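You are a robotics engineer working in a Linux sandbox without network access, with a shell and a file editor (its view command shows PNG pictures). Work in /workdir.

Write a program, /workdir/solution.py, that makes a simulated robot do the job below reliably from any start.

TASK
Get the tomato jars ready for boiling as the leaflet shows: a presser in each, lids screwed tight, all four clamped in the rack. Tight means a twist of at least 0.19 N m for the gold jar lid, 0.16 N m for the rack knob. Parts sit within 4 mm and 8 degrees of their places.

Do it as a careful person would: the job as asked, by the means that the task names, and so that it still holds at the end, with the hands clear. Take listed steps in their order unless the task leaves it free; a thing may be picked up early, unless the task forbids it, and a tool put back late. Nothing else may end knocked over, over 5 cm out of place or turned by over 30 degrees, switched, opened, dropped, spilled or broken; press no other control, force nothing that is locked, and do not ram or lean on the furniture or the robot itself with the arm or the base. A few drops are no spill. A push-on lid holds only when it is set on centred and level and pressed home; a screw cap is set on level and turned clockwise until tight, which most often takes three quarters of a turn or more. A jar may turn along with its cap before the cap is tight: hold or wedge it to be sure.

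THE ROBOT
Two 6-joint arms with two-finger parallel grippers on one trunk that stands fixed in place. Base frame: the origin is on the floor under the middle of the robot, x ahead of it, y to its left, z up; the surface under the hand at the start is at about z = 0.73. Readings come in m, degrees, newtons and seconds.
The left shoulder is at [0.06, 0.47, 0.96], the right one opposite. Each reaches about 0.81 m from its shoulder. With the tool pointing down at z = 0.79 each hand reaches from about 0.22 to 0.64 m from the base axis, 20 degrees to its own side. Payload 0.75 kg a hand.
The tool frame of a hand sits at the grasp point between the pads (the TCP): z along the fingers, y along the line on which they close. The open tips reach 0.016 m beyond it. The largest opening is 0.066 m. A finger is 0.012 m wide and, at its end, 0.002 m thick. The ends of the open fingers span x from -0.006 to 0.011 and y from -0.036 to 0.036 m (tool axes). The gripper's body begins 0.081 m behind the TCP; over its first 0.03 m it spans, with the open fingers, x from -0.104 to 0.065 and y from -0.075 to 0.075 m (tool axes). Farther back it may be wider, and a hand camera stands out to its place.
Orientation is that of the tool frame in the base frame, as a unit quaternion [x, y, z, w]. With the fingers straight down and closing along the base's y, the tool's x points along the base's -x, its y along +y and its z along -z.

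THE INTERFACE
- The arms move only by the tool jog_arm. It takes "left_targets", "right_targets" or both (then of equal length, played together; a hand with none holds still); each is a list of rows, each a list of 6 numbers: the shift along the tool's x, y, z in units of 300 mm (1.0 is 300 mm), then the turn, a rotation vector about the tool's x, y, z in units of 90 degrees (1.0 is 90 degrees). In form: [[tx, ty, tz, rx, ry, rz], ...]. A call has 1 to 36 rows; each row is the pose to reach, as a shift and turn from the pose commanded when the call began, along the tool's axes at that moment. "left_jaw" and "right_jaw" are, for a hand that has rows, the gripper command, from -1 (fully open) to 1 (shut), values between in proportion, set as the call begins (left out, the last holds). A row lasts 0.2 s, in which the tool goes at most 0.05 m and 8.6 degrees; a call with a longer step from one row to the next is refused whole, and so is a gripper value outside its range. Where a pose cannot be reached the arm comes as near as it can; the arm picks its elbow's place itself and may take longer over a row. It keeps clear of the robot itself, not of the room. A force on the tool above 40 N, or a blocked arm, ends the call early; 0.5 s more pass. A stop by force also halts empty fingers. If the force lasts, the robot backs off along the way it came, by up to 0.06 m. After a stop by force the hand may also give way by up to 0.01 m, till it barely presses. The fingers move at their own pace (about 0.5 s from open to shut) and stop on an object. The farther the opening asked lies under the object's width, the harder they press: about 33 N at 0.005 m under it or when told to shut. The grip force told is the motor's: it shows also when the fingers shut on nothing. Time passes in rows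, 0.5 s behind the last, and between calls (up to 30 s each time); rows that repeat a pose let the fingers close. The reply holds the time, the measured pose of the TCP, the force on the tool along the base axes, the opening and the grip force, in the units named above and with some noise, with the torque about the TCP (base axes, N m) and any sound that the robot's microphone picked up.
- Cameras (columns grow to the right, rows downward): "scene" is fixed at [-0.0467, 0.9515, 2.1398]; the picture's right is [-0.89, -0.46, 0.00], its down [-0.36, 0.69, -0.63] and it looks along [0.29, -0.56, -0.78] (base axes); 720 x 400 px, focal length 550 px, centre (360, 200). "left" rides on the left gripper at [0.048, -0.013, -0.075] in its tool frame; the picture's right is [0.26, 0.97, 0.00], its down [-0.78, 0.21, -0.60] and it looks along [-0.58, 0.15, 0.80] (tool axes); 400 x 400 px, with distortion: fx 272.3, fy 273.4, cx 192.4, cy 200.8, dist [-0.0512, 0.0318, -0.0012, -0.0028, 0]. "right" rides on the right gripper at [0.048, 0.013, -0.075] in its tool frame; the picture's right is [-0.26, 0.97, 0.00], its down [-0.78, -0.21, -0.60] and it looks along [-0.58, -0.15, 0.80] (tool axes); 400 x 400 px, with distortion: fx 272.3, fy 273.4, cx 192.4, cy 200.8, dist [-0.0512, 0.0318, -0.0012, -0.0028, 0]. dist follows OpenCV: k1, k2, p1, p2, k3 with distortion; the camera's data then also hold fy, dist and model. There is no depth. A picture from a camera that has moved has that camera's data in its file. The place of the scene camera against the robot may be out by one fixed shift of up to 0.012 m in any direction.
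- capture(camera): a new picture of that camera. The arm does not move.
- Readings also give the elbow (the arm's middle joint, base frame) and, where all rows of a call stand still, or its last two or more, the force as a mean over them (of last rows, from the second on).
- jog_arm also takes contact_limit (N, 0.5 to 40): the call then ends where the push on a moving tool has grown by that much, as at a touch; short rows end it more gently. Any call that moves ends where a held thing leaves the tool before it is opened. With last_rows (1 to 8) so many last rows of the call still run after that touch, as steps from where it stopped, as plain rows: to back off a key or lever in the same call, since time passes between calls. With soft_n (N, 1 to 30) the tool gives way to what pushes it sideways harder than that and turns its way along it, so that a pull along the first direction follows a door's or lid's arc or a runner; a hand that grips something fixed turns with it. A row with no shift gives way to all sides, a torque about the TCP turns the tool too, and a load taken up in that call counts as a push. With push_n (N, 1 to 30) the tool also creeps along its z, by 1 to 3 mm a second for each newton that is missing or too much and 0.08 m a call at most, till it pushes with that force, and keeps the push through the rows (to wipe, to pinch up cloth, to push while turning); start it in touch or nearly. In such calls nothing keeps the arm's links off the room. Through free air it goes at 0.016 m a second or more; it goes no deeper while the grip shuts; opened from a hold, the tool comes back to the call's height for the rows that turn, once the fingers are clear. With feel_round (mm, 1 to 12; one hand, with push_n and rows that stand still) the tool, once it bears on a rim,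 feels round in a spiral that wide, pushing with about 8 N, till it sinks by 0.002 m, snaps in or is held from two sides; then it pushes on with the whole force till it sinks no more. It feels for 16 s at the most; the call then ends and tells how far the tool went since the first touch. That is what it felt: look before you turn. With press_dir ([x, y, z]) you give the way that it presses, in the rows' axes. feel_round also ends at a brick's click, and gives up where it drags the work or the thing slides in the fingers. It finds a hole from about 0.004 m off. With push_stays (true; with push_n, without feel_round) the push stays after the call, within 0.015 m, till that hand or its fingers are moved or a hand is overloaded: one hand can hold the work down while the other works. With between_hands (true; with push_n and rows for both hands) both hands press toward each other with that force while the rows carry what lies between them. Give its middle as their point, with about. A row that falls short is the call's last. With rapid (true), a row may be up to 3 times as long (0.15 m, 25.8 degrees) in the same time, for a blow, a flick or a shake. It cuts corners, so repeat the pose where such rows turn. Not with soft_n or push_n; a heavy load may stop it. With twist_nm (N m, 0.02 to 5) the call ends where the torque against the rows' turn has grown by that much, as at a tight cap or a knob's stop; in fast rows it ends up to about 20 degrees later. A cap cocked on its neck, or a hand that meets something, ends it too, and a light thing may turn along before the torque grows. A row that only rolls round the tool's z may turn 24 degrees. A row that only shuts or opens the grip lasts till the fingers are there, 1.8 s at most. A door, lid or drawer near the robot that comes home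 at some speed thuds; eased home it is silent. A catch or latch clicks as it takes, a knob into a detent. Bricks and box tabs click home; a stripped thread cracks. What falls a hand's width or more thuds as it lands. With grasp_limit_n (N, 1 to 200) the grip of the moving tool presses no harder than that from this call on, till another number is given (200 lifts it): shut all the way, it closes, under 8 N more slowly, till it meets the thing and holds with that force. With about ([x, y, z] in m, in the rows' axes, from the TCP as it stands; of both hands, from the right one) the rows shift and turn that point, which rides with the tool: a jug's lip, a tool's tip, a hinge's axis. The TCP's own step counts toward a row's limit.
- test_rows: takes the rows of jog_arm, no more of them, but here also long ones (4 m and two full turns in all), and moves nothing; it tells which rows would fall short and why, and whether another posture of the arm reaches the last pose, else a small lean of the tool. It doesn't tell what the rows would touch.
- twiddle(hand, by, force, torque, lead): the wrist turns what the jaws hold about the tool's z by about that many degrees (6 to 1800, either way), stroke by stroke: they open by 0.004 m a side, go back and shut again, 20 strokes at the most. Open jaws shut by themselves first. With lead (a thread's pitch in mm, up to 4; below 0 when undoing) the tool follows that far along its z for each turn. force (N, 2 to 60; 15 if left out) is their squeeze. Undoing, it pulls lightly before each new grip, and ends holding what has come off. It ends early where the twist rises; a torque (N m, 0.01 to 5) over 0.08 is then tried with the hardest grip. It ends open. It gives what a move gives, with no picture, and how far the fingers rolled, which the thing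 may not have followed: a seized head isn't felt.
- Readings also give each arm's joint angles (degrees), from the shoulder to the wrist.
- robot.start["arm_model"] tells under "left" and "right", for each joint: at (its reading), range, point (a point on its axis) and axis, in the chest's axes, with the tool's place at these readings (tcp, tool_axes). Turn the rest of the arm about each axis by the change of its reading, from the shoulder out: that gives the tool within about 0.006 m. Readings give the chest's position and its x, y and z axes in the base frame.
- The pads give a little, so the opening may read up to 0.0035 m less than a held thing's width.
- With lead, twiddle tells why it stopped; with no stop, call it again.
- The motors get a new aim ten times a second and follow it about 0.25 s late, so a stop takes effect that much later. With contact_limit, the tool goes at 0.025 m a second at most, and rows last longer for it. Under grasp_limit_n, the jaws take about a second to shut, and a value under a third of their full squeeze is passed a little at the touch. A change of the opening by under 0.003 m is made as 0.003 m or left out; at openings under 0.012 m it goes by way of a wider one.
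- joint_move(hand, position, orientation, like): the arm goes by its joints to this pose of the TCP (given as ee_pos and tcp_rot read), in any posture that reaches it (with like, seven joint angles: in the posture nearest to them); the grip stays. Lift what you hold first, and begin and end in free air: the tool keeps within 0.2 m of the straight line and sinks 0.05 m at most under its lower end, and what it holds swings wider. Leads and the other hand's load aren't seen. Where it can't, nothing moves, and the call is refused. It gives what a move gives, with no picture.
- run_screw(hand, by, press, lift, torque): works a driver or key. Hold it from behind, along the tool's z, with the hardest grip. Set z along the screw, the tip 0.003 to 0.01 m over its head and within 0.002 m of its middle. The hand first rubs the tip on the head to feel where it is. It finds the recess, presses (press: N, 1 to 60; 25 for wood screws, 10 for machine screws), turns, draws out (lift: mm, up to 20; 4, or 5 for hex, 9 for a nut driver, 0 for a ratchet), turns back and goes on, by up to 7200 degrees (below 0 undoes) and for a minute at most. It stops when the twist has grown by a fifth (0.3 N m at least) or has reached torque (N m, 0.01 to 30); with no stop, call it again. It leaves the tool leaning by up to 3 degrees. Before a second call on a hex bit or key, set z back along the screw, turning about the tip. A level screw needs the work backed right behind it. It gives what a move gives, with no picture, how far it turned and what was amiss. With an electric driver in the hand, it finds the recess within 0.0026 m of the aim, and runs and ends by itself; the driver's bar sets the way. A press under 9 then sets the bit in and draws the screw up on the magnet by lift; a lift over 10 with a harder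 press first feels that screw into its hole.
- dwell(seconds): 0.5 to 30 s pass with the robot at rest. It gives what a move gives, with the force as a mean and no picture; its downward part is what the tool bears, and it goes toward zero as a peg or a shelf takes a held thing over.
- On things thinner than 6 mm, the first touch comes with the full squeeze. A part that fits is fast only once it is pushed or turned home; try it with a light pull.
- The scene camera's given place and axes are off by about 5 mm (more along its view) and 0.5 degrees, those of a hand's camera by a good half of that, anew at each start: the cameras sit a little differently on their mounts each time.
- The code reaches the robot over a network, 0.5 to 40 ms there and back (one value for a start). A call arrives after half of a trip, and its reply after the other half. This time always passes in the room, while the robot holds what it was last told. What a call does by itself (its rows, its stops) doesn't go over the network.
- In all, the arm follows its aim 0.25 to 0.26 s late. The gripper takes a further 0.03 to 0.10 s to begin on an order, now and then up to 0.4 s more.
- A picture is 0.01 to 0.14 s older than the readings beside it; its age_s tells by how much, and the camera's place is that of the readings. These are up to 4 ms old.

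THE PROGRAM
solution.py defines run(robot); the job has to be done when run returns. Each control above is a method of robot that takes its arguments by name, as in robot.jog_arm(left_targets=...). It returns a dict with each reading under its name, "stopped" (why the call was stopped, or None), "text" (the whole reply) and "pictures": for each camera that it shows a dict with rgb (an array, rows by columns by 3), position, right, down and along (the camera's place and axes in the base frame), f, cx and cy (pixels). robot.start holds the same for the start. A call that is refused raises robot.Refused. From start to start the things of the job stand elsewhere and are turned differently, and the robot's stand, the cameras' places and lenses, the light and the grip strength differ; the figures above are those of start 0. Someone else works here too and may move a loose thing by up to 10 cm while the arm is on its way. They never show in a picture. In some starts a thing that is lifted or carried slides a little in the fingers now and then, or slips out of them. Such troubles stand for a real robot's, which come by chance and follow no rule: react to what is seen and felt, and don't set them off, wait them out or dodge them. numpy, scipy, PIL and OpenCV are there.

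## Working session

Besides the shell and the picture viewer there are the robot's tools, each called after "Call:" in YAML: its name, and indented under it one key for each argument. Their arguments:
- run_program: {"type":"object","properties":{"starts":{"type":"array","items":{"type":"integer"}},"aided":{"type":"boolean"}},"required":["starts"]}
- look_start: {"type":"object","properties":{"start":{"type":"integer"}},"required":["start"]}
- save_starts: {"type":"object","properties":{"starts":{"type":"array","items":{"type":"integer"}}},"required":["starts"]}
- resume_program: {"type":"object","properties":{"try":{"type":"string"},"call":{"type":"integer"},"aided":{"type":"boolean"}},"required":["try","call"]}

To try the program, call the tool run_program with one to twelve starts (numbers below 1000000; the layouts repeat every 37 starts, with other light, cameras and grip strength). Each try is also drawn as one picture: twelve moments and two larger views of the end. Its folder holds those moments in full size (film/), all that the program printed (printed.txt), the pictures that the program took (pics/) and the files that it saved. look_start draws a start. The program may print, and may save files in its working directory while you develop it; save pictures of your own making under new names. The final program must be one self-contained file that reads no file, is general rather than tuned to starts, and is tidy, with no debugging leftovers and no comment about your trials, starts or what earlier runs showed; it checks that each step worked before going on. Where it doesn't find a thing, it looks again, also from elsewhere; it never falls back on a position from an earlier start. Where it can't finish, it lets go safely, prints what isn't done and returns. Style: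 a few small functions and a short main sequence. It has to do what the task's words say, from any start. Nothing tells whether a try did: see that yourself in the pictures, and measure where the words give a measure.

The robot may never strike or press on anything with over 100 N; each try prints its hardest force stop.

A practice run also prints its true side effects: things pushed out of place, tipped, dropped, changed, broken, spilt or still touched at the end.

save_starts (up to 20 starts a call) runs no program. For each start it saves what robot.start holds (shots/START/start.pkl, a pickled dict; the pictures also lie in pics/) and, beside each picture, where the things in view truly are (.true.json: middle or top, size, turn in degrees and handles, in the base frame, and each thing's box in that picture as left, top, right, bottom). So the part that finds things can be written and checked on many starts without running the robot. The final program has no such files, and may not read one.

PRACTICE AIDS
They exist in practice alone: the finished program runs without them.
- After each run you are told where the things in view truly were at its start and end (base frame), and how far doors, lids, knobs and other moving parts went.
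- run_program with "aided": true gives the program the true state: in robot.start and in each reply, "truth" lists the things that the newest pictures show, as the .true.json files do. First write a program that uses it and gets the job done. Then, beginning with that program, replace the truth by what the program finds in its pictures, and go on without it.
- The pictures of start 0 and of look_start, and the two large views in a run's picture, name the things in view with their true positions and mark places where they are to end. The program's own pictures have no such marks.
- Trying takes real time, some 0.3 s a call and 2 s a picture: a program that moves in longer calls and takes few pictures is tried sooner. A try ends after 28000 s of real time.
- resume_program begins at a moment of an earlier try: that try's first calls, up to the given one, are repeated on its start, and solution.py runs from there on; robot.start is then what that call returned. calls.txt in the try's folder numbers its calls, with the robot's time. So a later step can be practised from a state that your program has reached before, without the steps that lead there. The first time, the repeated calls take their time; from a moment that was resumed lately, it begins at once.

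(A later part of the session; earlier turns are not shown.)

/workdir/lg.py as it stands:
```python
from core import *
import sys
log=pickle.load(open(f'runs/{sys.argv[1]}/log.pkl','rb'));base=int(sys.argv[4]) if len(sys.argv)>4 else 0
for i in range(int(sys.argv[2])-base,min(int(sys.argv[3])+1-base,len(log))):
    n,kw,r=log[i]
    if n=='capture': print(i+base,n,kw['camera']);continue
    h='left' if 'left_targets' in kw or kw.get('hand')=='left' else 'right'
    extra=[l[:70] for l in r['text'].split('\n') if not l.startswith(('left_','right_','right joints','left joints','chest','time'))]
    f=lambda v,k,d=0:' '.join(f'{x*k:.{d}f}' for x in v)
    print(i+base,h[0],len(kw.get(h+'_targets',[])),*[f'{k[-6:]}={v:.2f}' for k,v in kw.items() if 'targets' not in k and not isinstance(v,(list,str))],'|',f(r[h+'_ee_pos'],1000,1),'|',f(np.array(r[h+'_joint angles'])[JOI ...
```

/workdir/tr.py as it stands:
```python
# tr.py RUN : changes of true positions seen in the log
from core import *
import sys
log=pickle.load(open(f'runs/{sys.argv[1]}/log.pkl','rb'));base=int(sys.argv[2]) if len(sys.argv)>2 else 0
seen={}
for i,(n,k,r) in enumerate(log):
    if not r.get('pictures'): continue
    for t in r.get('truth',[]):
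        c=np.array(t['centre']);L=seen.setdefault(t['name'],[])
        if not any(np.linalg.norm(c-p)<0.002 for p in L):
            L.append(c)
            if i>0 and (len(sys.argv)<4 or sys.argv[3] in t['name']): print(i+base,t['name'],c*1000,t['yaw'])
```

Call:
run_program:
  starts: [1,3,5,8,12,14,17,23]
  aided: true

```text
start 1: the program ran to its end; ended at 866 s after 436 calls; force stops 1, the hardest at 40 N; side effects: none; picture: runs/034_start1/film.png
truly, at the start (base frame, m): boiling rack middle [0.517, -0.003, 0.794], turned -92.0 degrees; small tomato jar middle [0.525, 0.18, 0.779], turned -90.0 degrees; jar presser middle [0.454, 0.229, 0.746], turned -73.0 degrees; small tomato jar middle [0.613, 0.165, 0.779], turned 124.0 degrees; jar presser middle [0.335, 0.232, 0.738], turned 27.0 degrees; small tomato jar middle [0.603, 0.303, 0.779], turned -25.0 degrees; jar presser middle [0.44, 0.317, 0.746], turned 72.0 degrees; small tomato jar middle [0.689, 0.309, 0.779], turned 174.0 degrees; jar presser middle [0.334, 0.37, 0.738], turned -146.0 degrees; clamp plate middle [0.644, -0.2, 0.748], turned -90.0 degrees; gold jar lid middle [0.455, -0.17, 0.744], turned -90.0 degrees; gold jar lid middle [0.431, -0.333, 0.744], turned -139.0 degrees; gold jar lid middle [0.633, -0.331, 0.744], turned -10.0 degrees; gold jar lid middle [0.535, -0.234, 0.744], turned 19.0 degrees; rack knob middle [0.515, -0.34, 0.748], turned -90.0 degrees; tomato jar board middle [0.565, 0.265, 0.734], turned -90.0 degrees
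truly, at the end (base frame, m): boiling rack middle [0.3, 0.004, 0.794], turned -76.0 degrees; small tomato jar middle [0.357, -0.03, 0.778], turned -162.0 degrees; jar presser middle [0.454, 0.229, 0.746], turned -73.0 degrees; small tomato jar middle [0.333, 0.058, 0.778], turned 99.0 degrees; jar presser middle [0.335, 0.232, 0.738], turned 27.0 degrees; small tomato jar middle [0.267, -0.054, 0.778], turned -1.0 degrees; jar presser middle [0.44, 0.317, 0.746], turned 72.0 degrees; small tomato jar middle [0.245, 0.036, 0.778], turned 87.0 degrees; jar presser middle [0.334, 0.37, 0.738], turned -146.0 degrees; clamp plate middle [0.644, -0.2, 0.748], turned -90.0 degrees; gold jar lid middle [0.455, -0.17, 0.744], turned -90.0 degrees; gold jar lid middle [0.431, -0.333, 0.744], turned -139.0 degrees; gold jar lid middle [0.633, -0.331, 0.744], turned -10.0 degrees; gold jar lid middle [0.535, -0.234, 0.744], turned 19.0 degrees; rack knob middle [0.515, -0.34, 0.748], turned -90.0 degrees; jar lid board middle [0.565, -0.255, 0.734], turned -90.0 degrees
Trouble: the right arm was stopped: stopped in row 9 (right hand): the force on the tool passed its limit at 40 N (the readings are from after the stop); the commanded pose is now the measured one
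Trouble: a presser is no longer where it was
Trouble: a presser is no longer where it was
Trouble: a presser is no longer where it was
Trouble: a presser is no longer where it was
Not done: presser 1

start 3: the program ran to its end; ended at 1768 s after 870 calls; force stops 6, the hardest at 46 N; side effects: none; picture: runs/034_start3/film.png
truly, at the start (base frame, m): boiling rack middle [0.462, 0.016, 0.794], turned -1.0 degrees; small tomato jar middle [0.475, 0.18, 0.779], turned -90.0 degrees; jar presser middle [0.652, 0.282, 0.746], turned -6.0 degrees; small tomato jar middle [0.558, 0.244, 0.779], turned -118.0 degrees; jar presser middle [0.402, 0.231, 0.746], turned -90.0 degrees; small tomato jar middle [0.6, 0.351, 0.779], turned 93.0 degrees; jar presser middle [0.367, 0.325, 0.744], turned -138.0 degrees; small tomato jar middle [0.51, 0.365, 0.779], turned 144.0 degrees; jar presser middle [0.32, 0.233, 0.738], turned 6.0 degrees; clamp plate middle [0.594, -0.2, 0.748], turned -90.0 degrees; gold jar lid middle [0.405, -0.17, 0.744], turned -90.0 degrees; gold jar lid middle [0.386, -0.332, 0.744], turned 69.0 degrees; gold jar lid middle [0.487, -0.17, 0.744], turned -90.0 degrees; gold jar lid middle [0.595, -0.328, 0.744], turned 126.0 degrees; rack knob middle [0.465, -0.34, 0.748], turned -90.0 degrees; tomato jar board middle [0.515, 0.265, 0.734], turned -90.0 degrees
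truly, at the end (base frame, m): boiling rack middle [0.316, 0.013, 0.794], turned -2.0 degrees; small tomato jar middle [0.267, -0.031, 0.778], turned -68.0 degrees; jar presser middle [0.272, 0.061, 0.807], turned -54.0 degrees; small tomato jar middle [0.374, 0.069, 0.784], turned 131.0 degrees; jar presser middle [0.39, 0.088, 0.8], turned 170.0 degrees; small tomato jar middle [0.271, 0.062, 0.778], turned 40.0 degrees; small tomato jar middle [0.36, -0.036, 0.778], turned -15.0 degrees; clamp plate middle [0.594, -0.2, 0.748], turned -90.0 degrees; gold jar lid middle [0.267, -0.031, 0.815], turned 20.0 degrees; gold jar lid middle [0.36, -0.036, 0.815], turned -159.0 degrees; gold jar lid middle [0.393, 0.091, 0.806], turned -90.0 degrees; gold jar lid middle [0.271, 0.062, 0.819], turned -169.0 degrees; rack knob middle [0.465, -0.34, 0.748], turned -90.0 degrees; tomato jar board middle [0.515, 0.265, 0.734], turned -90.0 degrees; jar lid board middle [0.515, -0.255, 0.734], turned -90.0 degrees
Trouble: a lid is no longer where it was
Trouble: a lid has not gone down on its thread
Trouble: a lid is not on its jar
Trouble: a lid is not on its jar
Trouble: a lid is not on its jar
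Not done: tightening lid 3

start 5: the program ran to its end; ended at 2106 s after 1093 calls; force stops 3, the hardest at 47 N; side effects: none; picture: runs/034_start5/film.png
truly, at the start (base frame, m): boiling rack middle [0.51, -0.093, 0.794], turned -92.0 degrees; small tomato jar middle [0.634, 0.257, 0.779], turned -9.0 degrees; jar presser middle [0.547, 0.082, 0.746], turned -174.0 degrees; small tomato jar middle [0.553, 0.166, 0.779], turned 77.0 degrees; small tomato jar middle [0.671, 0.098, 0.779], turned -11.0 degrees; jar presser middle [0.452, 0.199, 0.746], turned -90.0 degrees; small tomato jar middle [0.409, 0.123, 0.776], turned -125.0 degrees; jar presser middle [0.429, 0.281, 0.746], turned 174.0 degrees; clamp plate middle [0.641, -0.335, 0.748], turned 89.0 degrees; gold jar lid middle [0.455, -0.27, 0.744], turned -90.0 degrees; gold jar lid middle [0.404, -0.392, 0.741], turned -52.0 degrees; gold jar lid middle [0.537, -0.27, 0.744], turned -90.0 degrees; gold jar lid middle [0.583, -0.451, 0.744], turned 94.0 degrees; rack knob middle [0.515, -0.44, 0.748], turned -90.0 degrees; jar lid board middle [0.565, -0.355, 0.734], turned -90.0 degrees
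truly, at the end (base frame, m): boiling rack middle [0.304, 0.002, 0.794], turned -93.0 degrees; small tomato jar middle [0.351, 0.045, 0.778], turned 53.0 degrees; small tomato jar middle [0.255, -0.043, 0.778], turned 116.0 degrees; small tomato jar middle [0.26, 0.051, 0.778], turned -127.0 degrees; small tomato jar middle [0.346, -0.046, 0.778], turned 70.0 degrees; jar presser middle [0.254, -0.044, 0.807], turned 155.0 degrees; clamp plate middle [0.304, 0.003, 0.832], turned 137.0 degrees; gold jar lid middle [0.255, -0.043, 0.815], turned -17.0 degrees; gold jar lid middle [0.346, -0.046, 0.815], turned 14.0 degrees; gold jar lid middle [0.351, 0.045, 0.815], turned 36.0 degrees; gold jar lid middle [0.26, 0.051, 0.815], turned 148.0 degrees; rack knob middle [0.304, 0.002, 0.852], turned -37.0 degrees; tomato jar board middle [0.565, 0.165, 0.734], turned -90.0 degrees; jar lid board middle [0.565, -0.355, 0.734], turned -90.0 degrees

start 8: the program ran to its end; ended at 2414 s after 1302 calls; force stops 5, the hardest at 46 N; side effects: none; picture: runs/034_start8/film.png
truly, at the start (base frame, m): boiling rack middle [0.533, -0.042, 0.794], turned -90.0 degrees; small tomato jar middle [0.613, 0.315, 0.779], turned -84.0 degrees; jar presser middle [0.533, 0.172, 0.746], turned 95.0 degrees; small tomato jar middle [0.521, 0.256, 0.779], turned -105.0 degrees; jar presser middle [0.35, 0.316, 0.738], turned -38.0 degrees; small tomato jar middle [0.603, 0.199, 0.779], turned 95.0 degrees; jar presser middle [0.439, 0.218, 0.746], turned 94.0 degrees; small tomato jar middle [0.694, 0.284, 0.779], turned 177.0 degrees; clamp plate middle [0.65, -0.276, 0.748], turned -94.0 degrees; gold jar lid middle [0.463, -0.234, 0.744], turned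 -94.0 degrees; gold jar lid middle [0.421, -0.333, 0.743], turned -171.0 degrees; gold jar lid middle [0.589, -0.417, 0.744], turned -56.0 degrees; gold jar lid middle [0.538, -0.32, 0.744], turned 41.0 degrees; rack knob middle [0.516, -0.399, 0.748], turned -6.0 degrees; jar lid board middle [0.567, -0.326, 0.734], turned -94.0 degrees
truly, at the end (base frame, m): boiling rack middle [0.296, 0.003, 0.794], turned -91.0 degrees; small tomato jar middle [0.249, -0.041, 0.778], turned -71.0 degrees; small tomato jar middle [0.341, -0.045, 0.778], turned -9.0 degrees; small tomato jar middle [0.343, 0.05, 0.778], turned 70.0 degrees; small tomato jar middle [0.252, 0.051, 0.778], turned -63.0 degrees; clamp plate middle [0.295, 0.004, 0.832], turned -44.0 degrees; gold jar lid middle [0.249, -0.041, 0.815], turned 14.0 degrees; gold jar lid middle [0.341, -0.045, 0.815], turned -128.0 degrees; gold jar lid middle [0.252, 0.051, 0.815], turned -132.0 degrees; gold jar lid middle [0.343, 0.05, 0.815], turned 124.0 degrees; rack knob middle [0.296, 0.003, 0.852], turned 53.0 degrees; jar lid board middle [0.567, -0.326, 0.734], turned -94.0 degrees; tomato jar board middle [0.565, 0.215, 0.734], turned -90.0 degrees
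Trouble: a presser does not sit right

start 12: the program ran to its end; ended at 656 s after 354 calls; force stops 0; side effects: none; picture: runs/034_start12/film.png
truly, at the start (base frame, m): boiling rack middle [0.48, 0.005, 0.794], turned -90.0 degrees; small tomato jar middle [0.475, 0.18, 0.779], turned -90.0 degrees; jar presser middle [0.402, 0.163, 0.746], turned -90.0 degrees; small tomato jar middle [0.67, 0.277, 0.776], turned -9.0 degrees; jar presser middle [0.377, 0.255, 0.746], turned -179.0 degrees; small tomato jar middle [0.591, 0.159, 0.779], turned -108.0 degrees; jar presser middle [0.298, 0.256, 0.738], turned 97.0 degrees; small tomato jar middle [0.527, 0.319, 0.779], turned -146.0 degrees; jar presser middle [0.28, 0.381, 0.738], turned -6.0 degrees; clamp plate middle [0.594, -0.2, 0.748], turned -90.0 degrees; gold jar lid middle [0.383, -0.364, 0.743], turned 41.0 degrees; gold jar lid middle [0.361, -0.253, 0.742], turned 4.0 degrees; gold jar lid middle [0.487, -0.17, 0.744], turned -90.0 degrees; gold jar lid middle [0.542, -0.38, 0.744], turned -172.0 degrees; rack knob middle [0.465, -0.34, 0.748], turned -90.0 degrees; jar lid board middle [0.515, -0.255, 0.734], turned -90.0 degrees
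truly, at the end (base frame, m): boiling rack middle [0.304, -0.002, 0.794], turned -90.0 degrees; small tomato jar middle [0.259, -0.048, 0.778], turned -58.0 degrees; jar presser middle [0.402, 0.163, 0.746], turned -90.0 degrees; small tomato jar middle [0.26, 0.044, 0.778], turned -97.0 degrees; jar presser middle [0.377, 0.255, 0.746], turned -179.0 degrees; small tomato jar middle [0.35, 0.043, 0.778], turned -148.0 degrees; jar presser middle [0.298, 0.256, 0.738], turned 97.0 degrees; small tomato jar middle [0.35, -0.047, 0.778], turned 45.0 degrees; jar presser middle [0.28, 0.381, 0.738], turned -6.0 degrees; clamp plate middle [0.594, -0.2, 0.748], turned -90.0 degrees; gold jar lid middle [0.383, -0.364, 0.743], turned 41.0 degrees; gold jar lid middle [0.361, -0.253, 0.742], turned 4.0 degrees; gold jar lid middle [0.487, -0.17, 0.744], turned -90.0 degrees; gold jar lid middle [0.542, -0.38, 0.744], turned -172.0 degrees; rack knob middle [0.465, -0.34, 0.748], turned -90.0 degrees; jar lid board middle [0.515, -0.255, 0.734], turned -90.0 degrees
Trouble: a presser is no longer where it was
Trouble: row 5 steps farther than a row can; nothing moved
Trouble: the left arm cannot look there
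Trouble: a presser is no longer where it was
Not done: presser 1

start 14: the program ran to its end; ended at 2014 s after 1032 calls; force stops 2, the hardest at 48 N; side effects: none; picture: runs/034_start14/film.png
truly, at the start (base frame, m): boiling rack middle [0.53, -0.045, 0.794], turned -90.0 degrees; small tomato jar middle [0.52, 0.192, 0.779], turned 73.0 degrees; jar presser middle [0.506, 0.101, 0.746], turned -135.0 degrees; small tomato jar middle [0.592, 0.314, 0.779], turned -160.0 degrees; jar presser middle [0.365, 0.231, 0.738], turned 144.0 degrees; small tomato jar middle [0.634, 0.119, 0.779], turned 101.0 degrees; jar presser middle [0.328, 0.307, 0.738], turned -116.0 degrees; small tomato jar middle [0.72, 0.217, 0.776], turned -130.0 degrees; jar presser middle [0.452, 0.317, 0.746], turned -90.0 degrees; clamp plate middle [0.644, -0.25, 0.748], turned -90.0 degrees; gold jar lid middle [0.455, -0.22, 0.744], turned -90.0 degrees; gold jar lid middle [0.427, -0.328, 0.744], turned 85.0 degrees; gold jar lid middle [0.607, -0.399, 0.744], turned 127.0 degrees; gold jar lid middle [0.529, -0.289, 0.744], turned 13.0 degrees; rack knob middle [0.52, -0.364, 0.748], turned 64.0 degrees; tomato jar board middle [0.565, 0.215, 0.734], turned -90.0 degrees
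truly, at the end (base frame, m): boiling rack middle [0.295, 0.004, 0.794], turned -88.0 degrees; small tomato jar middle [0.343, -0.038, 0.778], turned 125.0 degrees; small tomato jar middle [0.253, -0.044, 0.778], turned 162.0 degrees; small tomato jar middle [0.338, 0.053, 0.778], turned 127.0 degrees; small tomato jar middle [0.247, 0.05, 0.778], turned 98.0 degrees; clamp plate middle [0.296, 0.005, 0.832], turned -46.0 degrees; gold jar lid middle [0.253, -0.044, 0.815], turned 17.0 degrees; gold jar lid middle [0.343, -0.038, 0.815], turned 112.0 degrees; gold jar lid middle [0.247, 0.05, 0.815], turned 163.0 degrees; gold jar lid middle [0.338, 0.053, 0.815], turned 134.0 degrees; rack knob middle [0.295, 0.004, 0.852], turned 117.0 degrees; jar lid board middle [0.565, -0.305, 0.734], turned -90.0 degrees; tomato jar board middle [0.565, 0.215, 0.734], turned -90.0 degrees

start 17: the program ran to its end; ended at 2165 s after 1109 calls; force stops 6, the hardest at 48 N; side effects: none; picture: runs/034_start17/film.png
truly, at the start (base frame, m): boiling rack middle [0.487, 0.004, 0.794], turned -95.0 degrees; small tomato jar middle [0.357, 0.161, 0.776], turned 91.0 degrees; jar presser middle [0.665, 0.265, 0.744], turned -117.0 degrees; small tomato jar middle [0.475, 0.347, 0.779], turned -2.0 degrees; jar presser middle [0.402, 0.231, 0.746], turned -90.0 degrees; small tomato jar middle [0.569, 0.247, 0.779], turned 120.0 degrees; jar presser middle [0.324, 0.238, 0.738], turned 101.0 degrees; small tomato jar middle [0.591, 0.347, 0.779], turned 141.0 degrees; jar presser middle [0.371, 0.358, 0.746], turned -77.0 degrees; clamp plate middle [0.594, -0.2, 0.748], turned -90.0 degrees; gold jar lid middle [0.406, -0.196, 0.744],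 turned 95.0 degrees; gold jar lid middle [0.372, -0.319, 0.744], turned 36.0 degrees; gold jar lid middle [0.487, -0.17, 0.744], turned -90.0 degrees; gold jar lid middle [0.59, -0.348, 0.744], turned -159.0 degrees; jar lid board middle [0.515, -0.255, 0.734], turned -90.0 degrees; tomato jar board middle [0.515, 0.265, 0.734], turned -90.0 degrees
truly, at the end (base frame, m): boiling rack middle [0.3, -0.005, 0.794], turned -96.0 degrees; small tomato jar middle [0.249, -0.046, 0.778], turned 174.0 degrees; small tomato jar middle [0.341, -0.057, 0.778], turned 102.0 degrees; small tomato jar middle [0.26, 0.047, 0.778], turned 76.0 degrees; small tomato jar middle [0.35, 0.038, 0.778], turned 132.0 degrees; clamp plate middle [0.3, -0.004, 0.832], turned -43.0 degrees; gold jar lid middle [0.249, -0.046, 0.815], turned 152.0 degrees; gold jar lid middle [0.341, -0.057, 0.815], turned 4.0 degrees; gold jar lid middle [0.35, 0.038, 0.815], turned 24.0 degrees; gold jar lid middle [0.26, 0.047, 0.815], turned -93.0 degrees; rack knob middle [0.3, -0.005, 0.852], turned -178.0 degrees; tomato jar board middle [0.515, 0.265, 0.734], turned -90.0 degrees; jar lid board middle [0.515, -0.255, 0.734], turned -90.0 degrees

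start 23: the program ran to its end; ended at 1168 s after 582 calls; force stops 4, the hardest at 40 N; side effects: none; picture: runs/034_start23/film.png
truly, at the start (base frame, m): boiling rack middle [0.542, 0.004, 0.794], turned 0.0 degrees; small tomato jar middle [0.493, 0.17, 0.779], turned 177.0 degrees; jar presser middle [0.371, 0.17, 0.745], turned 98.0 degrees; small tomato jar middle [0.538, 0.294, 0.779], turned 49.0 degrees; jar presser middle [0.341, 0.239, 0.738], turned -22.0 degrees; small tomato jar middle [0.59, 0.166, 0.779], turned 113.0 degrees; jar presser middle [0.384, 0.36, 0.746], turned 81.0 degrees; small tomato jar middle [0.636, 0.318, 0.779], turned 72.0 degrees; jar presser middle [0.305, 0.328, 0.738], turned 44.0 degrees; clamp plate middle [0.594, -0.2, 0.748], turned -90.0 degrees; gold jar lid middle [0.405, -0.17, 0.744], turned -90.0 degrees; gold jar lid middle [0.363, -0.311, 0.742], turned 122.0 degrees; gold jar lid middle [0.487, -0.17, 0.744], turned -90.0 degrees; gold jar lid middle [0.587, -0.334, 0.744], turned 145.0 degrees; rack knob middle [0.465, -0.34, 0.748], turned -90.0 degrees; tomato jar board middle [0.515, 0.264, 0.734], turned -90.0 degrees
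truly, at the end (base frame, m): boiling rack middle [0.286, -0.005, 0.794], turned -1.0 degrees; small tomato jar middle [0.238, -0.049, 0.778], turned -143.0 degrees; jar presser middle [0.371, 0.17, 0.745], turned 98.0 degrees; small tomato jar middle [0.331, -0.051, 0.778], turned 177.0 degrees; jar presser middle [0.341, 0.239, 0.738], turned -22.0 degrees; small tomato jar middle [0.242, 0.041, 0.778], turned 55.0 degrees; jar presser middle [0.384, 0.36, 0.746], turned 81.0 degrees; small tomato jar middle [0.332, 0.04, 0.778], turned 14.0 degrees; jar presser middle [0.305, 0.328, 0.738], turned 44.0 degrees; clamp plate middle [0.594, -0.2, 0.748], turned -90.0 degrees; gold jar lid middle [0.405, -0.17, 0.744], turned -90.0 degrees; gold jar lid middle [0.363, -0.311, 0.742], turned 122.0 degrees; gold jar lid middle [0.487, -0.17, 0.744], turned -90.0 degrees; gold jar lid middle [0.587, -0.334, 0.744], turned 145.0 degrees; rack knob middle [0.465, -0.34, 0.748], turned -90.0 degrees; tomato jar board middle [0.515, 0.264, 0.734], turned -90.0 degrees
Trouble: the left arm was stopped: stopped in row 7 (left hand): the force on the tool passed its limit at 40 N (the readings are from after the stop); the commanded pose is now the measured one
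Trouble: the left arm was stopped: stopped in row 8 (left hand): the force on the tool passed its limit at 40 N (the readings are from after the stop); the commanded pose is now the measured one
Trouble: a jar does not go into its seat
Trouble: a presser is no longer where it was
Trouble: the left arm cannot look there
Trouble: the left arm cannot look there
Trouble: the left arm cannot look there
Not done: presser 1
```

```bash
cd /workdir; for s in 1 12 23; do echo "--- $s"; grep -n "survey\|TROUBLE\|fit presser\|dip\|by joints\|caught" runs/034_start$s/log.txt | cut -c1-330; done
```

```text
--- 1
3:37 == survey []
5:62 survey [('c', 641, -200), ('j', 600, 303), ('j', 609, 164), ('j', 523, 179), ('j', 682, 309), ('l', 533, -234), ('l', 630, -331), ('l', 453, -170), ('l', 429, -333), ('k', 513, -341), ('p', 333, 231), ('p', 451, 228), ('p', 437, 316), ('p', 331, 368)]
12:78 TROUBLE the right arm was stopped: stopped in row 9 (right hand): the force on the tool passed its limit at 40 N (the readings are from after the stop); the commanded pose is now the measured one
14:111 survey [('c', 641, -200), ('j', 600, 302), ('j', 609, 164), ('j', 524, 179), ('j', 683, 309), ('l', 631, -331), ('l', 453, -170), ('l', 533, -234), ('l', 429, -333), ('k', 513, -341), ('p', 333, 231), ('p', 451, 228), ('p', 437, 316), ('p', 331, 368)]
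71:264   dip 12 893
72:273   dip 20 893
73:274   dip 20 893
74:275   dip 20 893
75:276   dip 20 893
76:277   dip 20 893
77:278   dip 20 893
78:279   dip 20 893
79:281   fit presser [332.04 369.45 731.65] 5.8 0.0
80:281 TROUBLE a presser is no longer where it was
82:308 survey [('c', 641, -200), ('l', 428, -334), ('l', 630, -331), ('l', 453, -171), ('l', 532, -234), ('k', 513, -341), ('p', 451, 228), ('p', 332, 231), ('p', 437, 316), ('p', 331, 368)]
86:313   dip 13 893
87:322   dip 19 891
88:323   dip 19 891
89:324   dip 19 891
90:325   dip 19 891
91:326   dip 19 891
92:327   dip 19 891
93:328   dip 19 891
94:330   fit presser [331.65 372.05 732.92] 5.4 0.0
95:330 TROUBLE a presser is no longer where it was
97:357 survey [('c', 641, -200), ('l', 429, -334), ('l', 631, -331), ('l', 533, -234), ('l', 453, -171), ('k', 513, -341), ('p', 333, 231), ('p', 451, 228), ('p', 437, 316), ('p', 331, 368)]
101:362   dip 13 893
102:371   dip 20 892
103:372   dip 20 892
104:373   dip 20 892
105:374   dip 20 892
106:375   dip 20 892
107:376   dip 20 892
108:377   dip 20 892
109:379   fit presser [327.47 392.8  737.13] 11.7 0.09
110:379 TROUBLE a presser is no longer where it was
112:406 survey [('c', 641, -200), ('l', 429, -334), ('l', 453, -170), ('l', 631, -331), ('l', 533, -234), ('k', 513, -341), ('p', 451, 228), ('p', 332, 231), ('p', 437, 316), ('p', 331, 368)]
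116:411   dip 13 893
117:419   dip 20 893
118:420   dip 20 893
119:421   dip 20 893
120:422   dip 20 893
121:423   dip 20 893
122:424   dip 20 893
123:425   dip 20 893
124:427   fit presser [331.86 369.41 732.8 ] 5.6 0.0
125:427 TROUBLE a presser is no longer where it was
--- 12
3:37 == survey []
5:62 survey [('c', 592, -203), ('j', 527, 315), ('j', 477, 177), ('j', 590, 156), ('j', 666, 273), ('l', 539, -383), ('l', 381, -365), ('l', 486, -173), ('l', 360, -256), ('k', 462, -343), ('p', 402, 160), ('p', 378, 252), ('p', 298, 254), ('p', 280, 379)]
62:225   dip 13 890
63:234   dip 17 887
64:235   dip 17 887
65:236   dip 17 887
66:237   dip 17 887
67:238   dip 17 887
68:239   dip 17 887
69:240   dip 17 887
70:242   fit presser [286.4  378.21 739.19] 35.6 0.4
71:242 TROUBLE a presser is no longer where it was
72:262 TROUBLE row 5 steps farther than a row can; nothing moved
74:289 survey [('c', 592, -203), ('l', 539, -383), ('l', 485, -173), ('l', 381, -365), ('l', 360, -255), ('k', 463, -343), ('p', 402, 160), ('p', 298, 254), ('p', 378, 252), ('p', 280, 378)]
78:294 TROUBLE the left arm cannot look there
80:321 survey [('c', 593, -203), ('l', 486, -173), ('l', 381, -365), ('l', 539, -383), ('l', 361, -255), ('k', 463, -343), ('p', 298, 254), ('p', 402, 160), ('p', 377, 252), ('p', 280, 378)]
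84:326   dip 12 891
85:335   dip 16 887
86:336   dip 16 887
87:337   dip 16 887
88:338   dip 16 887
89:339   dip 16 887
90:340   dip 16 887
91:341   dip 16 887
92:343   fit presser [288.93 378.76 742.54] 39.3 0.41
93:343 TROUBLE a presser is no longer where it was
--- 23
3:37 == survey []
5:62 survey [('c', 606, -190), ('j', 542, 303), ('j', 639, 329), ('j', 596, 176), ('j', 501, 178), ('l', 380, -303), ('l', 417, -162), ('l', 499, -161), ('l', 601, -325), ('k', 480, -331), ('p', 380, 176), ('p', 345, 245), ('p', 386, 366), ('p', 307, 333)]
12:91 TROUBLE the left arm was stopped: stopped in row 7 (left hand): the force on the tool passed its limit at 40 N (the readings are from after the stop); the commanded pose is now the measured one
14:123 survey [('c', 606, -190), ('j', 542, 303), ('j', 639, 329), ('j', 596, 175), ('j', 502, 178), ('l', 379, -304), ('l', 417, -162), ('l', 499, -161), ('l', 602, -325), ('k', 480, -332), ('p', 380, 176), ('p', 345, 245), ('p', 386, 366), ('p', 307, 333)]
20:151 TROUBLE the left arm was stopped: stopped in row 8 (left hand): the force on the tool passed its limit at 40 N (the readings are from after the stop); the commanded pose is now the measured one
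22:182 survey [('c', 606, -190), ('j', 541, 303), ('j', 639, 328), ('j', 596, 176), ('j', 499, 179), ('l', 379, -304), ('l', 499, -161), ('l', 602, -325), ('l', 417, -162), ('k', 480, -331), ('p', 380, 176), ('p', 345, 245), ('p', 386, 366), ('p', 307, 333)]
72:389   caught [249.79  37.97 764.04]
73:390 TROUBLE a jar does not go into its seat
76:428 survey [('c', 606, -190), ('j', 268, 255), ('l', 500, -161), ('l', 379, -304), ('l', 418, -162), ('l', 602, -325), ('k', 480, -332), ('p', 380, 176), ('p', 386, 366), ('p', 346, 245), ('p', 308, 333)]
92:466   dip 14 891
93:474   dip 12 883
94:475   dip 12 883
95:476   dip 12 883
96:477   dip 12 883
97:478   dip 12 883
98:479   dip 12 883
99:480   dip 12 883
100:482   fit presser [308.83 334.53 729.12] 4.9 0.0
101:482 TROUBLE a presser is no longer where it was
103:510 survey [('c', 606, -190), ('l', 602, -325), ('l', 379, -303), ('l', 500, -161), ('l', 418, -162), ('k', 480, -332), ('p', 380, 176), ('p', 386, 366), ('p', 345, 245), ('p', 307, 333)]
107:515 TROUBLE the left arm cannot look there
109:542 survey [('c', 606, -190), ('l', 379, -303), ('l', 499, -161), ('l', 602, -325), ('l', 417, -162), ('k', 480, -332), ('p', 380, 176), ('p', 386, 366), ('p', 345, 245), ('p', 307, 333)]
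113:547 TROUBLE the left arm cannot look there
115:574 survey [('c', 606, -190), ('l', 380, -304), ('l', 500, -161), ('l', 418, -162), ('l', 602, -325), ('k', 479, -332), ('p', 380, 176), ('p', 346, 245), ('p', 386, 366), ('p', 307, 333)]
119:579 TROUBLE the left arm cannot look there
```

```bash
cd /workdir && python lg.py 034_start1 262 281; echo; python lg.py 034_start1 63 80; echo; python lg.py 034_start23 76 93;echo; python lg.py 034_start23 140 153
```

```text
262 capture left
263 l 20 ft_jaw=-1.00 | 304.3 23.1 901.7 | 64 36 66 -6 80 -38 | 63.7 | -8 15 -3 | 0.12 stops so far: 1, the hardest at 40 N
264 capture left
265 l 36 ft_jaw=-1.00 | 13.4 318.7 892.3 | 148 -8 147 -32 76 152 | 62.9 | 9 -12 1 | -0.44 left hand out of reach, approached as far as the arm can: row 32 (row  stops so far: 1, the hardest at 40 N
266 l 1 ft_jaw=-1.00 | 13.4 318.7 892.3 | 148 -8 147 -32 76 152 | 62.9 | 7 -13 1 | -0.43 stops so far: 1, the hardest at 40 N
267 l 5 | 13.4 318.8 892.3 | 148 -8 147 -32 76 152 | 62.9 | 8 -13 0 | -0.46 left hand out of reach, approached as far as the arm can: row 1 (row 1 stops so far: 1, the hardest at 40 N
268 l 5 | 13.4 318.8 892.3 | 148 -8 147 -32 76 152 | 62.9 | 9 -13 1 | -0.43 left hand out of reach, approached as far as the arm can: row 1 (row 1 stops so far: 1, the hardest at 40 N
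269 l 5 | 13.3 318.8 892.3 | 148 -8 147 -32 76 152 | 62.9 | 7 -12 0 | -0.4 left hand out of reach, approached as far as the arm can: row 1 (row 1 stops so far: 1, the hardest at 40 N
270 l 5 | 13.3 318.8 892.3 | 148 -8 147 -32 76 152 | 62.9 | 7 -13 1 | -0.44 left hand out of reach, approached as far as the arm can: row 1 (row 1 stops so far: 1, the hardest at 40 N
271 l 5 | 13.3 318.8 892.3 | 148 -8 147 -32 76 152 | 62.9 | 8 -13 1 | -0.42 left hand out of reach, approached as far as the arm can: row 1 (row 1 stops so far: 1, the hardest at 40 N
272 l 5 | 13.3 318.8 892.3 | 148 -8 147 -32 76 152 | 62.9 | 9 -13 2 | -0.42 left hand out of reach, approached as far as the arm can: row 1 (row 1 stops so far: 1, the hardest at 40 N
273 capture left
274 l 24 ft_jaw=-1.00 | 13.2 318.8 892.3 | 148 -8 147 -32 76 152 | 62.9 | 6 -14 1 | -0.46 left hand out of reach, approached as far as the arm can: row 2 (row 2 stops so far: 1, the hardest at 40 N
275 l 22 | 13.2 318.9 892.3 | 148 -8 147 -32 76 152 | 62.9 | 6 -14 0 | -0.42 left hand out of reach, approached as far as the arm can: row 1 (row 1 stops so far: 1, the hardest at 40 N
276 l 22 | 13.2 318.9 892.3 | 148 -8 147 -32 76 152 | 62.9 | 5 -14 1 | -0.45 left hand out of reach, approached as far as the arm can: row 1 (row 1 stops so far: 1, the hardest at 40 N
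277 l 22 | 13.1 318.9 892.3 | 148 -8 147 -32 76 152 | 62.9 | 5 -15 2 | -0.42 left hand out of reach, approached as far as the arm can: row 1 (row 1 stops so far: 1, the hardest at 40 N
278 l 22 | 13.1 318.9 892.3 | 148 -8 147 -32 76 152 | 62.9 | 5 -14 2 | -0.38 left hand out of reach, approached as far as the arm can: row 1 (row 1 stops so far: 1, the hardest at 40 N
279 l 22 | 13.1 318.9 892.3 | 148 -8 147 -32 76 152 | 62.9 | 5 -13 -1 | -0.38 left hand out of reach, approached as far as the arm can: row 2 (row 2 stops so far: 1, the hardest at 40 N
280 l 22 | 13.0 319.0 892.3 | 148 -8 147 -32 76 152 | 62.9 | 4 -13 1 | -0.41 left hand out of reach, approached as far as the arm can: row 1 (row 1 stops so far: 1, the hardest at 40 N
281 capture left

63 r 24 ht_jaw=-1.00 | 504.9 -62.2 891.7 | 40 54 37 6 82 -40 | 66.0 | -17 -16 -2 | -0.12
64 capture right
65 r 19 ht_jaw=-1.00 | 457.8 -18.4 895.2 | 50 51 40 -6 80 36 | 66.0 | -5 -6 0 | 0.11
66 capture right
67 r 13 | 515.6 -3.6 881.1 | 46 45 60 -0 42 2 | 66.0 | 14 16 -2 | -0.1
68 r 3 | 515.5 -1.6 885.3 | 46 45 59 0 43 1 | 66.0 | -2 -3 -6 | -0.08
69 capture right
70 r 7 ht_jaw=0.15 | 515.2 -2.2 869.6 | 46 46 61 -0 40 1 | 28.1 | 0 0 4 | 0.07
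71 r 9 | 513.7 -3.5 833.7 | 46 49 63 -0 35 1 | 28.1 | -4 -4 3 | 0.07
72 r 4 | 514.4 -3.7 831.4 | 46 49 63 0 35 2 | 28.1 | -2 -1 2 | -0.03
73 r 4 | 514.8 -3.9 831.1 | 46 49 63 -0 35 2 | 28.1 | -10 -11 1 | 0.1
74 r 3 | 516.7 0.4 834.6 | 46 50 61 -0 36 2 | 28.1 | -12 -12 1 | -0.06
75 r 4 | 516.4 -2.4 832.5 | 46 50 62 -0 37 2 | 28.1 | 6 7 1 | 0.08
76 r 4 | 514.8 -3.0 831.3 | 46 50 62 -1 37 2 | 28.1 | 7 7 0 | -0.04
77 r 3 ht_jaw=1.00 | 514.5 -3.3 831.0 | 46 50 62 -0 37 1 | 7.5 | -1 -1 0 | -0.11
78 r 12 | 505.2 -12.3 848.5 | 46 49 57 -0 49 1 | 7.5 | 2 2 -2 | -0.01 stops so far: 1, the hardest at 40 N stopped in row 9 (right hand): the force on the tool passed its limit 
79 l 3 ft_jaw=-1.00 | 300.0 268.6 979.6 | 28 -13 123 21 62 -76 | 66.0 | -4 2 -1 | 0.04 stops so far: 1, the hardest at 40 N
80 r 3 | 502.6 -15.6 845.6 | 46 49 57 -0 50 1 | 7.5 | 1 -0 -11 | -0.09 stops so far: 1, the hardest at 40 N

76 l 7 ft_jaw=0.15 | 543.9 7.9 868.8 | 44 48 58 -3 38 6 | 28.1 | -2 4 3 | -0.11
77 l 4 | 541.2 6.3 867.0 | 45 48 58 -3 38 7 | 28.1 | -0 -0 1 | 0.02
78 l 4 | 542.9 8.2 867.1 | 44 48 58 -4 38 7 | 28.1 | -6 6 2 | -0.03
79 l 4 | 542.1 5.6 867.0 | 45 48 59 -4 37 7 | 28.1 | 5 -4 3 | 0.07
80 l 4 | 544.2 11.2 863.9 | 44 48 59 -4 37 7 | 28.1 | 5 -6 1 | 0.09
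81 l 4 | 539.4 5.3 867.7 | 45 48 58 -4 38 7 | 28.1 | -8 8 0 | 0.09
82 l 4 | 545.2 6.4 870.8 | 44 48 58 -4 37 6 | 28.1 | 1 -0 2 | -0.02
83 l 10 | 540.2 7.2 831.8 | 45 51 60 -4 33 8 | 28.1 | 1 0 4 | -0.08
84 l 4 | 543.5 9.8 832.0 | 44 51 60 -4 33 7 | 28.1 | -5 5 2 | 0.07
85 l 4 | 539.7 3.4 832.3 | 45 51 61 -4 32 7 | 28.1 | 5 -2 2 | -0.05
86 l 4 | 544.1 9.4 832.7 | 44 51 60 -3 33 7 | 28.1 | -12 11 2 | 0.02
87 l 4 | 541.0 3.8 835.2 | 45 51 59 -3 34 7 | 28.1 | -11 12 2 | -0.04
88 l 4 | 544.1 7.3 835.4 | 44 51 59 -2 34 6 | 28.1 | -9 7 2 | 0.08
89 l 3 | 539.2 3.9 832.3 | 45 51 60 -3 33 6 | 28.1 | 2 0 3 | -0.05
90 l 3 ft_jaw=1.00 | 541.7 6.0 832.1 | 44 51 60 -4 33 7 | 7.4 | 4 -2 3 | -0.11
91 l 11 | 533.2 13.9 835.2 | 45 51 58 -3 40 6 | 7.4 | 2 -1 -2 | -0.09 stops so far: 1, the hardest at 40 N stopped in row 7 (left hand): the force on the tool passed its limit a
92 l 4 | 528.6 16.3 833.7 | 45 51 57 -2 43 6 | 7.4 | 2 -3 -12 | 0.11 stops so far: 1, the hardest at 40 N
93 l 7 | 531.0 15.6 840.1 | 45 51 57 -4 43 6 | 7.4 | 13 -13 -16 | -0.07 stops so far: 1, the hardest at 40 N

140 l 4 | 528.3 17.6 865.3 | 43 47 60 3 41 -4 | 27.7 | -11 11 2 | -0.03 stops so far: 2, the hardest at 40 N
141 l 4 | 531.8 19.1 866.2 | 43 47 60 3 41 -4 | 27.7 | -3 1 -4 | 0.13 stops so far: 2, the hardest at 40 N
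142 l 4 | 529.9 16.4 866.8 | 43 47 60 3 41 -4 | 27.7 | 3 -3 -1 | 0.11 stops so far: 2, the hardest at 40 N
143 l 4 | 533.2 20.4 866.4 | 43 47 60 3 41 -5 | 27.7 | 1 -2 -2 | 0.03 stops so far: 2, the hardest at 40 N
144 l 9 | 530.2 17.3 832.7 | 43 49 62 3 36 -5 | 27.7 | 0 1 3 | -0.06 stops so far: 2, the hardest at 40 N
145 l 4 | 530.5 20.1 830.7 | 43 49 62 3 37 -5 | 27.7 | 4 -4 2 | -0.05 stops so far: 2, the hardest at 40 N
146 l 4 | 527.9 16.0 830.7 | 43 49 62 4 36 -6 | 27.7 | 4 -4 2 | 0.04 stops so far: 2, the hardest at 40 N
147 l 4 | 532.2 20.3 833.7 | 43 49 62 4 37 -5 | 27.7 | 0 -1 -5 | -0.08 stops so far: 2, the hardest at 40 N
148 l 4 | 529.3 17.6 833.8 | 43 49 62 3 38 -4 | 27.7 | 1 -0 -4 | -0.06 stops so far: 2, the hardest at 40 N
149 l 4 | 531.2 19.3 834.2 | 43 49 61 3 38 -4 | 27.7 | 0 0 -3 | -0.13 stops so far: 2, the hardest at 40 N
150 l 3 ft_jaw=1.00 | 530.9 19.1 834.2 | 43 49 61 3 38 -4 | 7.4 | -1 1 0 | 0.0 stops so far: 2, the hardest at 40 N
151 l 9 | 521.6 27.8 842.5 | 43 49 59 3 46 -4 | 7.4 | -3 1 -1 | 0.03 stops so far: 3, the hardest at 40 N stopped in row 8 (left hand): the force on the tool passed its limit a
152 l 8 | 517.8 32.4 866.8 | 43 49 53 2 57 -3 | 7.4 | 22 -22 -22 | -0.08 stops so far: 3, the hardest at 40 N
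153 l 13 | 516.3 33.7 863.7 | 43 49 53 2 57 -3 | 7.4 | -5 5 -3 | -0.04 stops so far: 4, the hardest at 40 N stopped in row 2 (left hand): the force on the tool passed its limit a
```

```bash
cd /workdir && grep -n "" runs/034_start3/log.txt | sed -n '/tighten_lid \[0\]/,$p' | cut -d: -f2- | cut -c1-200 | head -70
```

```text
518 == tighten_lid [0]
518   fit lid [346.61 -46.18 813.59] 0.4 0.96
522   watch [-0.5   0.31  0.33] 0.94
537   rub 28 3.32 [0.17 0.11 0.1  0.12 0.11 0.07 0.08 0.06 0.12 0.09 0.12 0.19] [-4.2, -7.0, 22.1]
556   rub 33.5 0.24 [0.21 0.23 0.21 0.25 0.27 0.33] [-1.3, -4.5, 34.2]
573   rub 33.5 0.03 [0.28 0.22 0.24 0.29 0.27 0.28] [0.0, -3.4, 33.2]
574   twist 0.17
579 rack [302.74   0.24] 0.87
579   fit lid [345.47 -47.32 809.83] 0.4 0.97
579 done tightening lid 1 323s
579 == tighten_lid [1]
579   fit lid [256.07 -44.49 813.54] 0.3 0.92
583   watch [-0.26  0.53  0.42] 0.93
600   rub 28 3.36 [0.11 0.06 0.12 0.06 0.06 0.08 0.07 0.06 0.13 0.13 0.15 0.19] [-0.6, -1.5, 23.4]
615   rub 33.5 0.07 [0.31 0.31 0.16 0.36 0.35 0.31] [1.3, 0.1, 30.7]
627   rub 33.5 -0.25 [0.19 0.26 0.34 0.36 0.31 0.25] [1.1, 1.5, 34.3]
628   twist 0.248
633 rack [303.     0.44] 0.85
633   fit lid [254.72 -43.73 809.73] 0.4 0.91
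633 done tightening lid 2 306s
633 == tighten_lid [2]
638 rack [302.2  -0.8] 0.87
638   fit lid [352.75  43.69 813.35] 0.8 0.95
642   watch [-0.04  0.41  0.18] 0.94
659   rub 28 3.68 [0.18 0.09 0.15 0.11 0.15 0.09 0.13 0.15 0.14 0.16 0.11 0.17] [-0.6, -0.1, 24.6]
676   stopped 33.5
691   stopped 32.8
705   rub 32.099999999999994 -0.01 [0.36 0.26 0.29 0.35 0.34 0.34] [1.6, -3.4, 34.6]
727   stopped 32.099999999999994
744   rub 31.399999999999995 29.12 [ 0.22  0.04 -0.03  0.13  1.49  0.31] [-2.4, -7.6, 11.8]
749   stopped 31.399999999999995
752   stopped 30.699999999999996
756   stopped 29.999999999999996
756   twist 0
761 rack [307.34  -0.14] 0.19
767 rack [317.24  12.17] 0.93
771 rack [317.36  12.27] 0.8
771   fit lid [364.27  58.5  809.49] 3.1 0.3
771 TROUBLE a lid has not gone down on its thread
798 rack [317.4   12.78] 0.89
798 survey [('c', 594, -200), ('k', 465, -340)]
798 == tighten_lid [2]
803 rack [317.19  12.44] 0.78
803   fit lid [363.38  57.08 811.68] 4.5 0.29
803 TROUBLE a lid is not on its jar
830 rack [317.34  12.82] 0.86
830 survey [('c', 594, -200), ('k', 465, -340)]
830 == tighten_lid [2]
835 rack [317.52  12.25] 0.82
835   fit lid [363.96  58.95 810.98] 2.9 0.28
835 TROUBLE a lid is not on its jar
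862 rack [317.5   12.96] 0.85
862 survey [('c', 593, -200), ('k', 465, -340)]
862 == tighten_lid [2]
867 rack [317.39  12.45] 0.81
867   fit lid [363.57  56.93 811.69] 4.7 0.29
867 TROUBLE a lid is not on its jar
```

```bash
cd /workdir && for s in 5 8 14 17; do echo "--- $s"; grep "twist\|stopped\|tight \|friction" runs/034_start$s/log.txt | cut -c1-150 | tr '\n' ';'; echo; done
```

```text
--- 5
529   stopped 33.5;559   twist 0.218;612   stopped 33.5;624   twist 0.198;698   twist 0.235;765   stopped 33.5;779   twist 0.253;864   friction 0.083;1086   tight [0.   0.03 0.04 0.01 0.04 0.09 0.05 0.02 0.1  0.05 0.05 0.07 0.08 0.1  0.34 0.3  0.36] [300.79   3.2  862.89];
--- 8
693   stopped 33.5;704   twist 0.173;771   twist 0.218;840   stopped 33.5;858   twist 0.202;905   stopped 33.5;926   stopped 32.8;961   twist 0.138;1056   friction 0.093;1295   tight [ 0.    0.07 -0.    0.04  0.03 -0.02  0.05  0.02  0.04 -0.02  0.05 -0.02  0.05 -0.    0.12  0.29  0.24  0.32] [302.57   4.22 864.69];
--- 14
501   stopped 33.5;528   twist 0.215;585   twist 0.238;643   twist 0.22;703   stopped 33.5;717   twist 0.18;807   friction 0.132;1025   tight [ 0.    0.04 -0.    0.02  0.01  0.02 -0.   -0.02  0.04  0.06  0.04 -0.    0.07  0.22  0.29  0.3 ] [301.43   3.05 860.54];
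--- 17
538   stopped 33.5;550   twist 0.205;592   stopped 33.5;607   stopped 32.8;637   stopped 32.099999999999994;654   stopped 31.399999999999995;668   twist 0.167;731   twist 0.228;786   stopped 33.5;799   twist 0.2;877   friction 0.115;1102   tight [ 0.    0.08  0.02  0.01  0.02  0.06  0.01  0.03  0.02 -0.   -0.   -0.   -0.01 -0.    0.15  0.34  0.45  0.45] [298.82  -3.46 863.04];
```

```bash
cd /workdir && sed -i "s/extra=\[l\[:70\] for l in r\['text'\].split('\\\\n') if not l.startswith((/extra=[l[:50] for l in r['text'].split('\\\\n') if not l.startswith(('stops so',/" lg.py && python lg.py 034_start3 660 745 | awk 'NR<20 || NR>46'; python tr.py 034_start3 0 | tail -12
```

```text
660 l 5 | 351.0 46.4 846.3 | 55 40 71 0 70 -161 | 43.6 | 2 -2 -6 | -0.1
661 l 36 | 349.4 43.8 845.2 | 56 40 72 1 69 -29 | 43.6 | 7 -10 -4 | -0.16
662 l 36 | 348.7 46.1 845.0 | 56 39 72 0 69 149 | 43.6 | 5 -6 -4 | -0.1
663 l 11 | 348.2 45.9 845.0 | 56 39 72 1 69 162 | 43.6 | 5 -7 -3 | -0.08
664 l 4 | 356.2 46.9 846.9 | 55 40 72 0 69 162 | 43.6 | -8 11 1 | 0.05
665 l 4 | 351.8 45.6 845.0 | 55 40 71 0 70 162 | 43.6 | -4 7 2 | -0.12
666 l 6 | 352.6 43.7 839.3 | 55 40 71 0 69 162 | 43.6 | 0 1 4 | -0.07
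667 l 7 | 352.6 43.4 839.0 | 55 40 72 0 68 162 | 43.6 | 3 -1 30 | -0.07
668 l 7 | 352.8 43.2 838.9 | 55 40 72 0 68 162 | 43.6 | 5 -6 35 | -0.04
669 l 4 | 352.1 42.7 838.9 | 55 40 72 1 68 136 | 43.6 | 0 -1 34 | 0.3
670 l 4 | 350.8 42.6 838.8 | 56 40 72 1 68 109 | 43.6 | 0 -2 33 | 0.33
671 l 4 | 349.5 42.9 838.8 | 56 40 72 1 69 82 | 43.6 | -0 0 36 | 0.38
672 l 4 | 348.7 43.5 838.6 | 56 40 72 1 69 55 | 43.8 | 2 -4 38 | 0.4
673 l 4 | 348.4 44.2 838.7 | 56 40 72 1 69 28 | 43.6 | -2 -1 37 | 0.39
674 l 4 | 349.1 45.2 839.1 | 56 40 72 1 69 5 | 43.6 | 2 -2 0 | -0.1 stopped in row 4 (left hand): the force on the too
675 l 6 | 358.0 34.5 897.7 | 56 35 69 0 72 10 | 43.6 | 0 0 -6 | -0.1
676 l 11 | 348.7 45.1 851.6 | 56 39 71 1 70 10 | 43.6 | -1 3 2 | 0.09
677 l 36 | 351.8 48.9 842.9 | 55 40 72 0 70 158 | 43.6 | -4 5 2 | -0.06
678 l 5 | 352.7 48.4 842.9 | 55 40 72 0 70 162 | 43.6 | -3 3 1 | -0.08
706 l 6 | 352.4 46.7 847.0 | 55 40 71 1 70 2 | 43.6 | 0 -1 -6 | -0.06
707 l 36 | 350.4 47.4 844.2 | 56 39 72 0 69 156 | 43.6 | 0 0 -4 | -0.15
708 l 6 | 351.1 45.9 844.0 | 56 39 72 0 69 162 | 43.6 | 4 -6 -4 | -0.06
709 l 4 | 352.6 48.1 843.7 | 55 39 72 0 69 162 | 43.6 | 2 -4 -4 | -0.11
710 l 4 | 352.1 44.6 843.9 | 55 39 72 0 68 162 | 43.6 | 8 -12 -3 | 0.01
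711 l 4 | 351.0 46.7 844.4 | 55 39 72 0 69 163 | 43.6 | 5 -7 -4 | -0.04
712 l 4 | 351.6 47.4 844.4 | 55 39 72 1 69 163 | 43.6 | -2 2 -4 | 0.04
713 l 4 | 351.9 44.7 844.6 | 55 39 72 1 68 163 | 43.6 | 4 -4 -4 | -0.1
714 l 4 | 351.0 45.7 844.6 | 55 39 72 1 69 163 | 43.6 | 5 -9 -4 | -0.05
715 l 6 | 352.5 44.8 839.8 | 55 40 72 1 68 163 | 43.6 | -1 2 3 | -0.04
716 l 7 | 352.7 44.7 838.6 | 55 40 72 1 68 163 | 43.6 | 3 -4 30 | -0.16
717 l 7 | 352.7 44.7 838.6 | 55 40 72 1 68 163 | 43.6 | 0 -2 30 | -0.1
718 l 7 | 352.9 44.7 838.5 | 55 40 72 1 68 163 | 43.6 | -1 0 33 | -0.05
719 l 4 | 352.1 43.7 838.5 | 55 40 72 1 68 137 | 43.6 | 1 -3 33 | 0.31
720 l 4 | 350.9 43.4 838.5 | 55 40 72 1 68 110 | 43.6 | 2 -5 33 | 0.32
721 l 4 | 346.9 40.6 838.6 | 56 40 72 1 68 83 | 43.2 | 2 -7 31 | 0.28
722 l 4 | 338.6 38.0 838.8 | 57 40 72 2 68 56 | 43.0 | -6 1 30 | 0.21
723 l 4 | 331.0 38.2 839.2 | 57 40 73 2 69 30 | 43.6 | -1 1 2 | -0.09 stopped in row 4 (left hand): the force on the too
724 l 6 | 323.9 19.7 896.7 | 59 35 70 2 72 32 | 43.6 | 1 -1 -6 | -0.03
725 l 9 | 307.4 21.5 853.7 | 60 38 72 3 70 31 | 44.2 | -3 0 3 | 0.01
726 l 5 | 308.1 22.1 853.0 | 60 39 72 3 70 30 | 45.4 | -10 -1 3 | 0.18
727 l 5 | 331.1 39.7 851.7 | 57 39 72 2 71 30 | 44.8 | -8 -6 6 | 0.05
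728 l 36 | 378.8 70.3 839.7 | 52 40 72 -1 70 162 | 43.6 | -6 6 2 | -0.09
729 l 6 | 355.1 47.4 843.8 | 55 40 72 0 69 162 | 43.4 | 7 -4 -6 | -0.09
730 l 4 | 348.6 45.5 844.3 | 56 40 71 0 70 163 | 43.6 | 1 1 -5 | -0.14
731 l 4 | 348.8 45.4 844.3 | 56 40 71 1 70 163 | 44.0 | 0 -1 -2 | -0.2
732 l 4 | 349.0 45.3 844.2 | 55 40 72 1 70 163 | 44.2 | 4 -7 1 | -0.43
733 l 4 | 349.0 45.3 844.1 | 55 40 72 1 70 163 | 44.2 | 4 -8 0 | -0.29
734 l 4 | 349.1 45.3 844.0 | 55 40 72 2 69 162 | 44.2 | 3 -8 -0 | -0.32
735 l 6 | 350.3 46.4 841.6 | 55 40 72 2 69 162 | 44.0 | -5 7 11 | -0.26
736 l 7 | 351.2 46.8 839.2 | 55 40 72 2 68 162 | 43.8 | -3 5 26 | -0.35
737 l 7 | 351.3 46.8 839.1 | 55 40 72 2 68 162 | 43.8 | -7 9 30 | -0.32
738 l 7 | 351.3 46.7 839.1 | 55 40 72 2 68 162 | 43.8 | -3 3 33 | -0.31
739 l 4 | 355.2 48.4 839.7 | 54 40 72 2 68 137 | 42.4 | -4 6 35 | 0.22
740 l 4 | 357.8 44.1 838.5 | 54 40 72 2 67 110 | 43.8 | -0 0 25 | 0.04
741 l 4 | 348.8 39.4 831.0 | 55 41 72 3 67 82 | 44.6 | -3 2 18 | -0.03
742 l 4 | 342.3 40.7 822.5 | 56 42 73 3 67 56 | 45.4 | -1 -6 15 | 0.13
743 l 4 | 341.5 45.8 820.9 | 55 42 73 3 68 31 | 48.2 | -1 -6 19 | 1.49
744 l 4 | 332.6 44.2 810.2 | 56 43 73 3 68 1 | 43.8 | -2 -8 12 | 0.31
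745 l 4 | 334.6 41.9 816.2 | 56 42 73 4 68 1 | 44.0 | -1 -1 -7 | -0.06
20 jar lid board [ 515. -255.  734.] -90.0Traceback (most recent call last):
  File "/workdir/tr.py", line 12, in <module>
    if i>0 and (len(sys.argv)<4 or sys.argv[3] in t['name']): print(i+base,t['name'],c*1000,t['yaw'])
                                                                                            ~^^^^^^^
KeyError: 'yaw'
```

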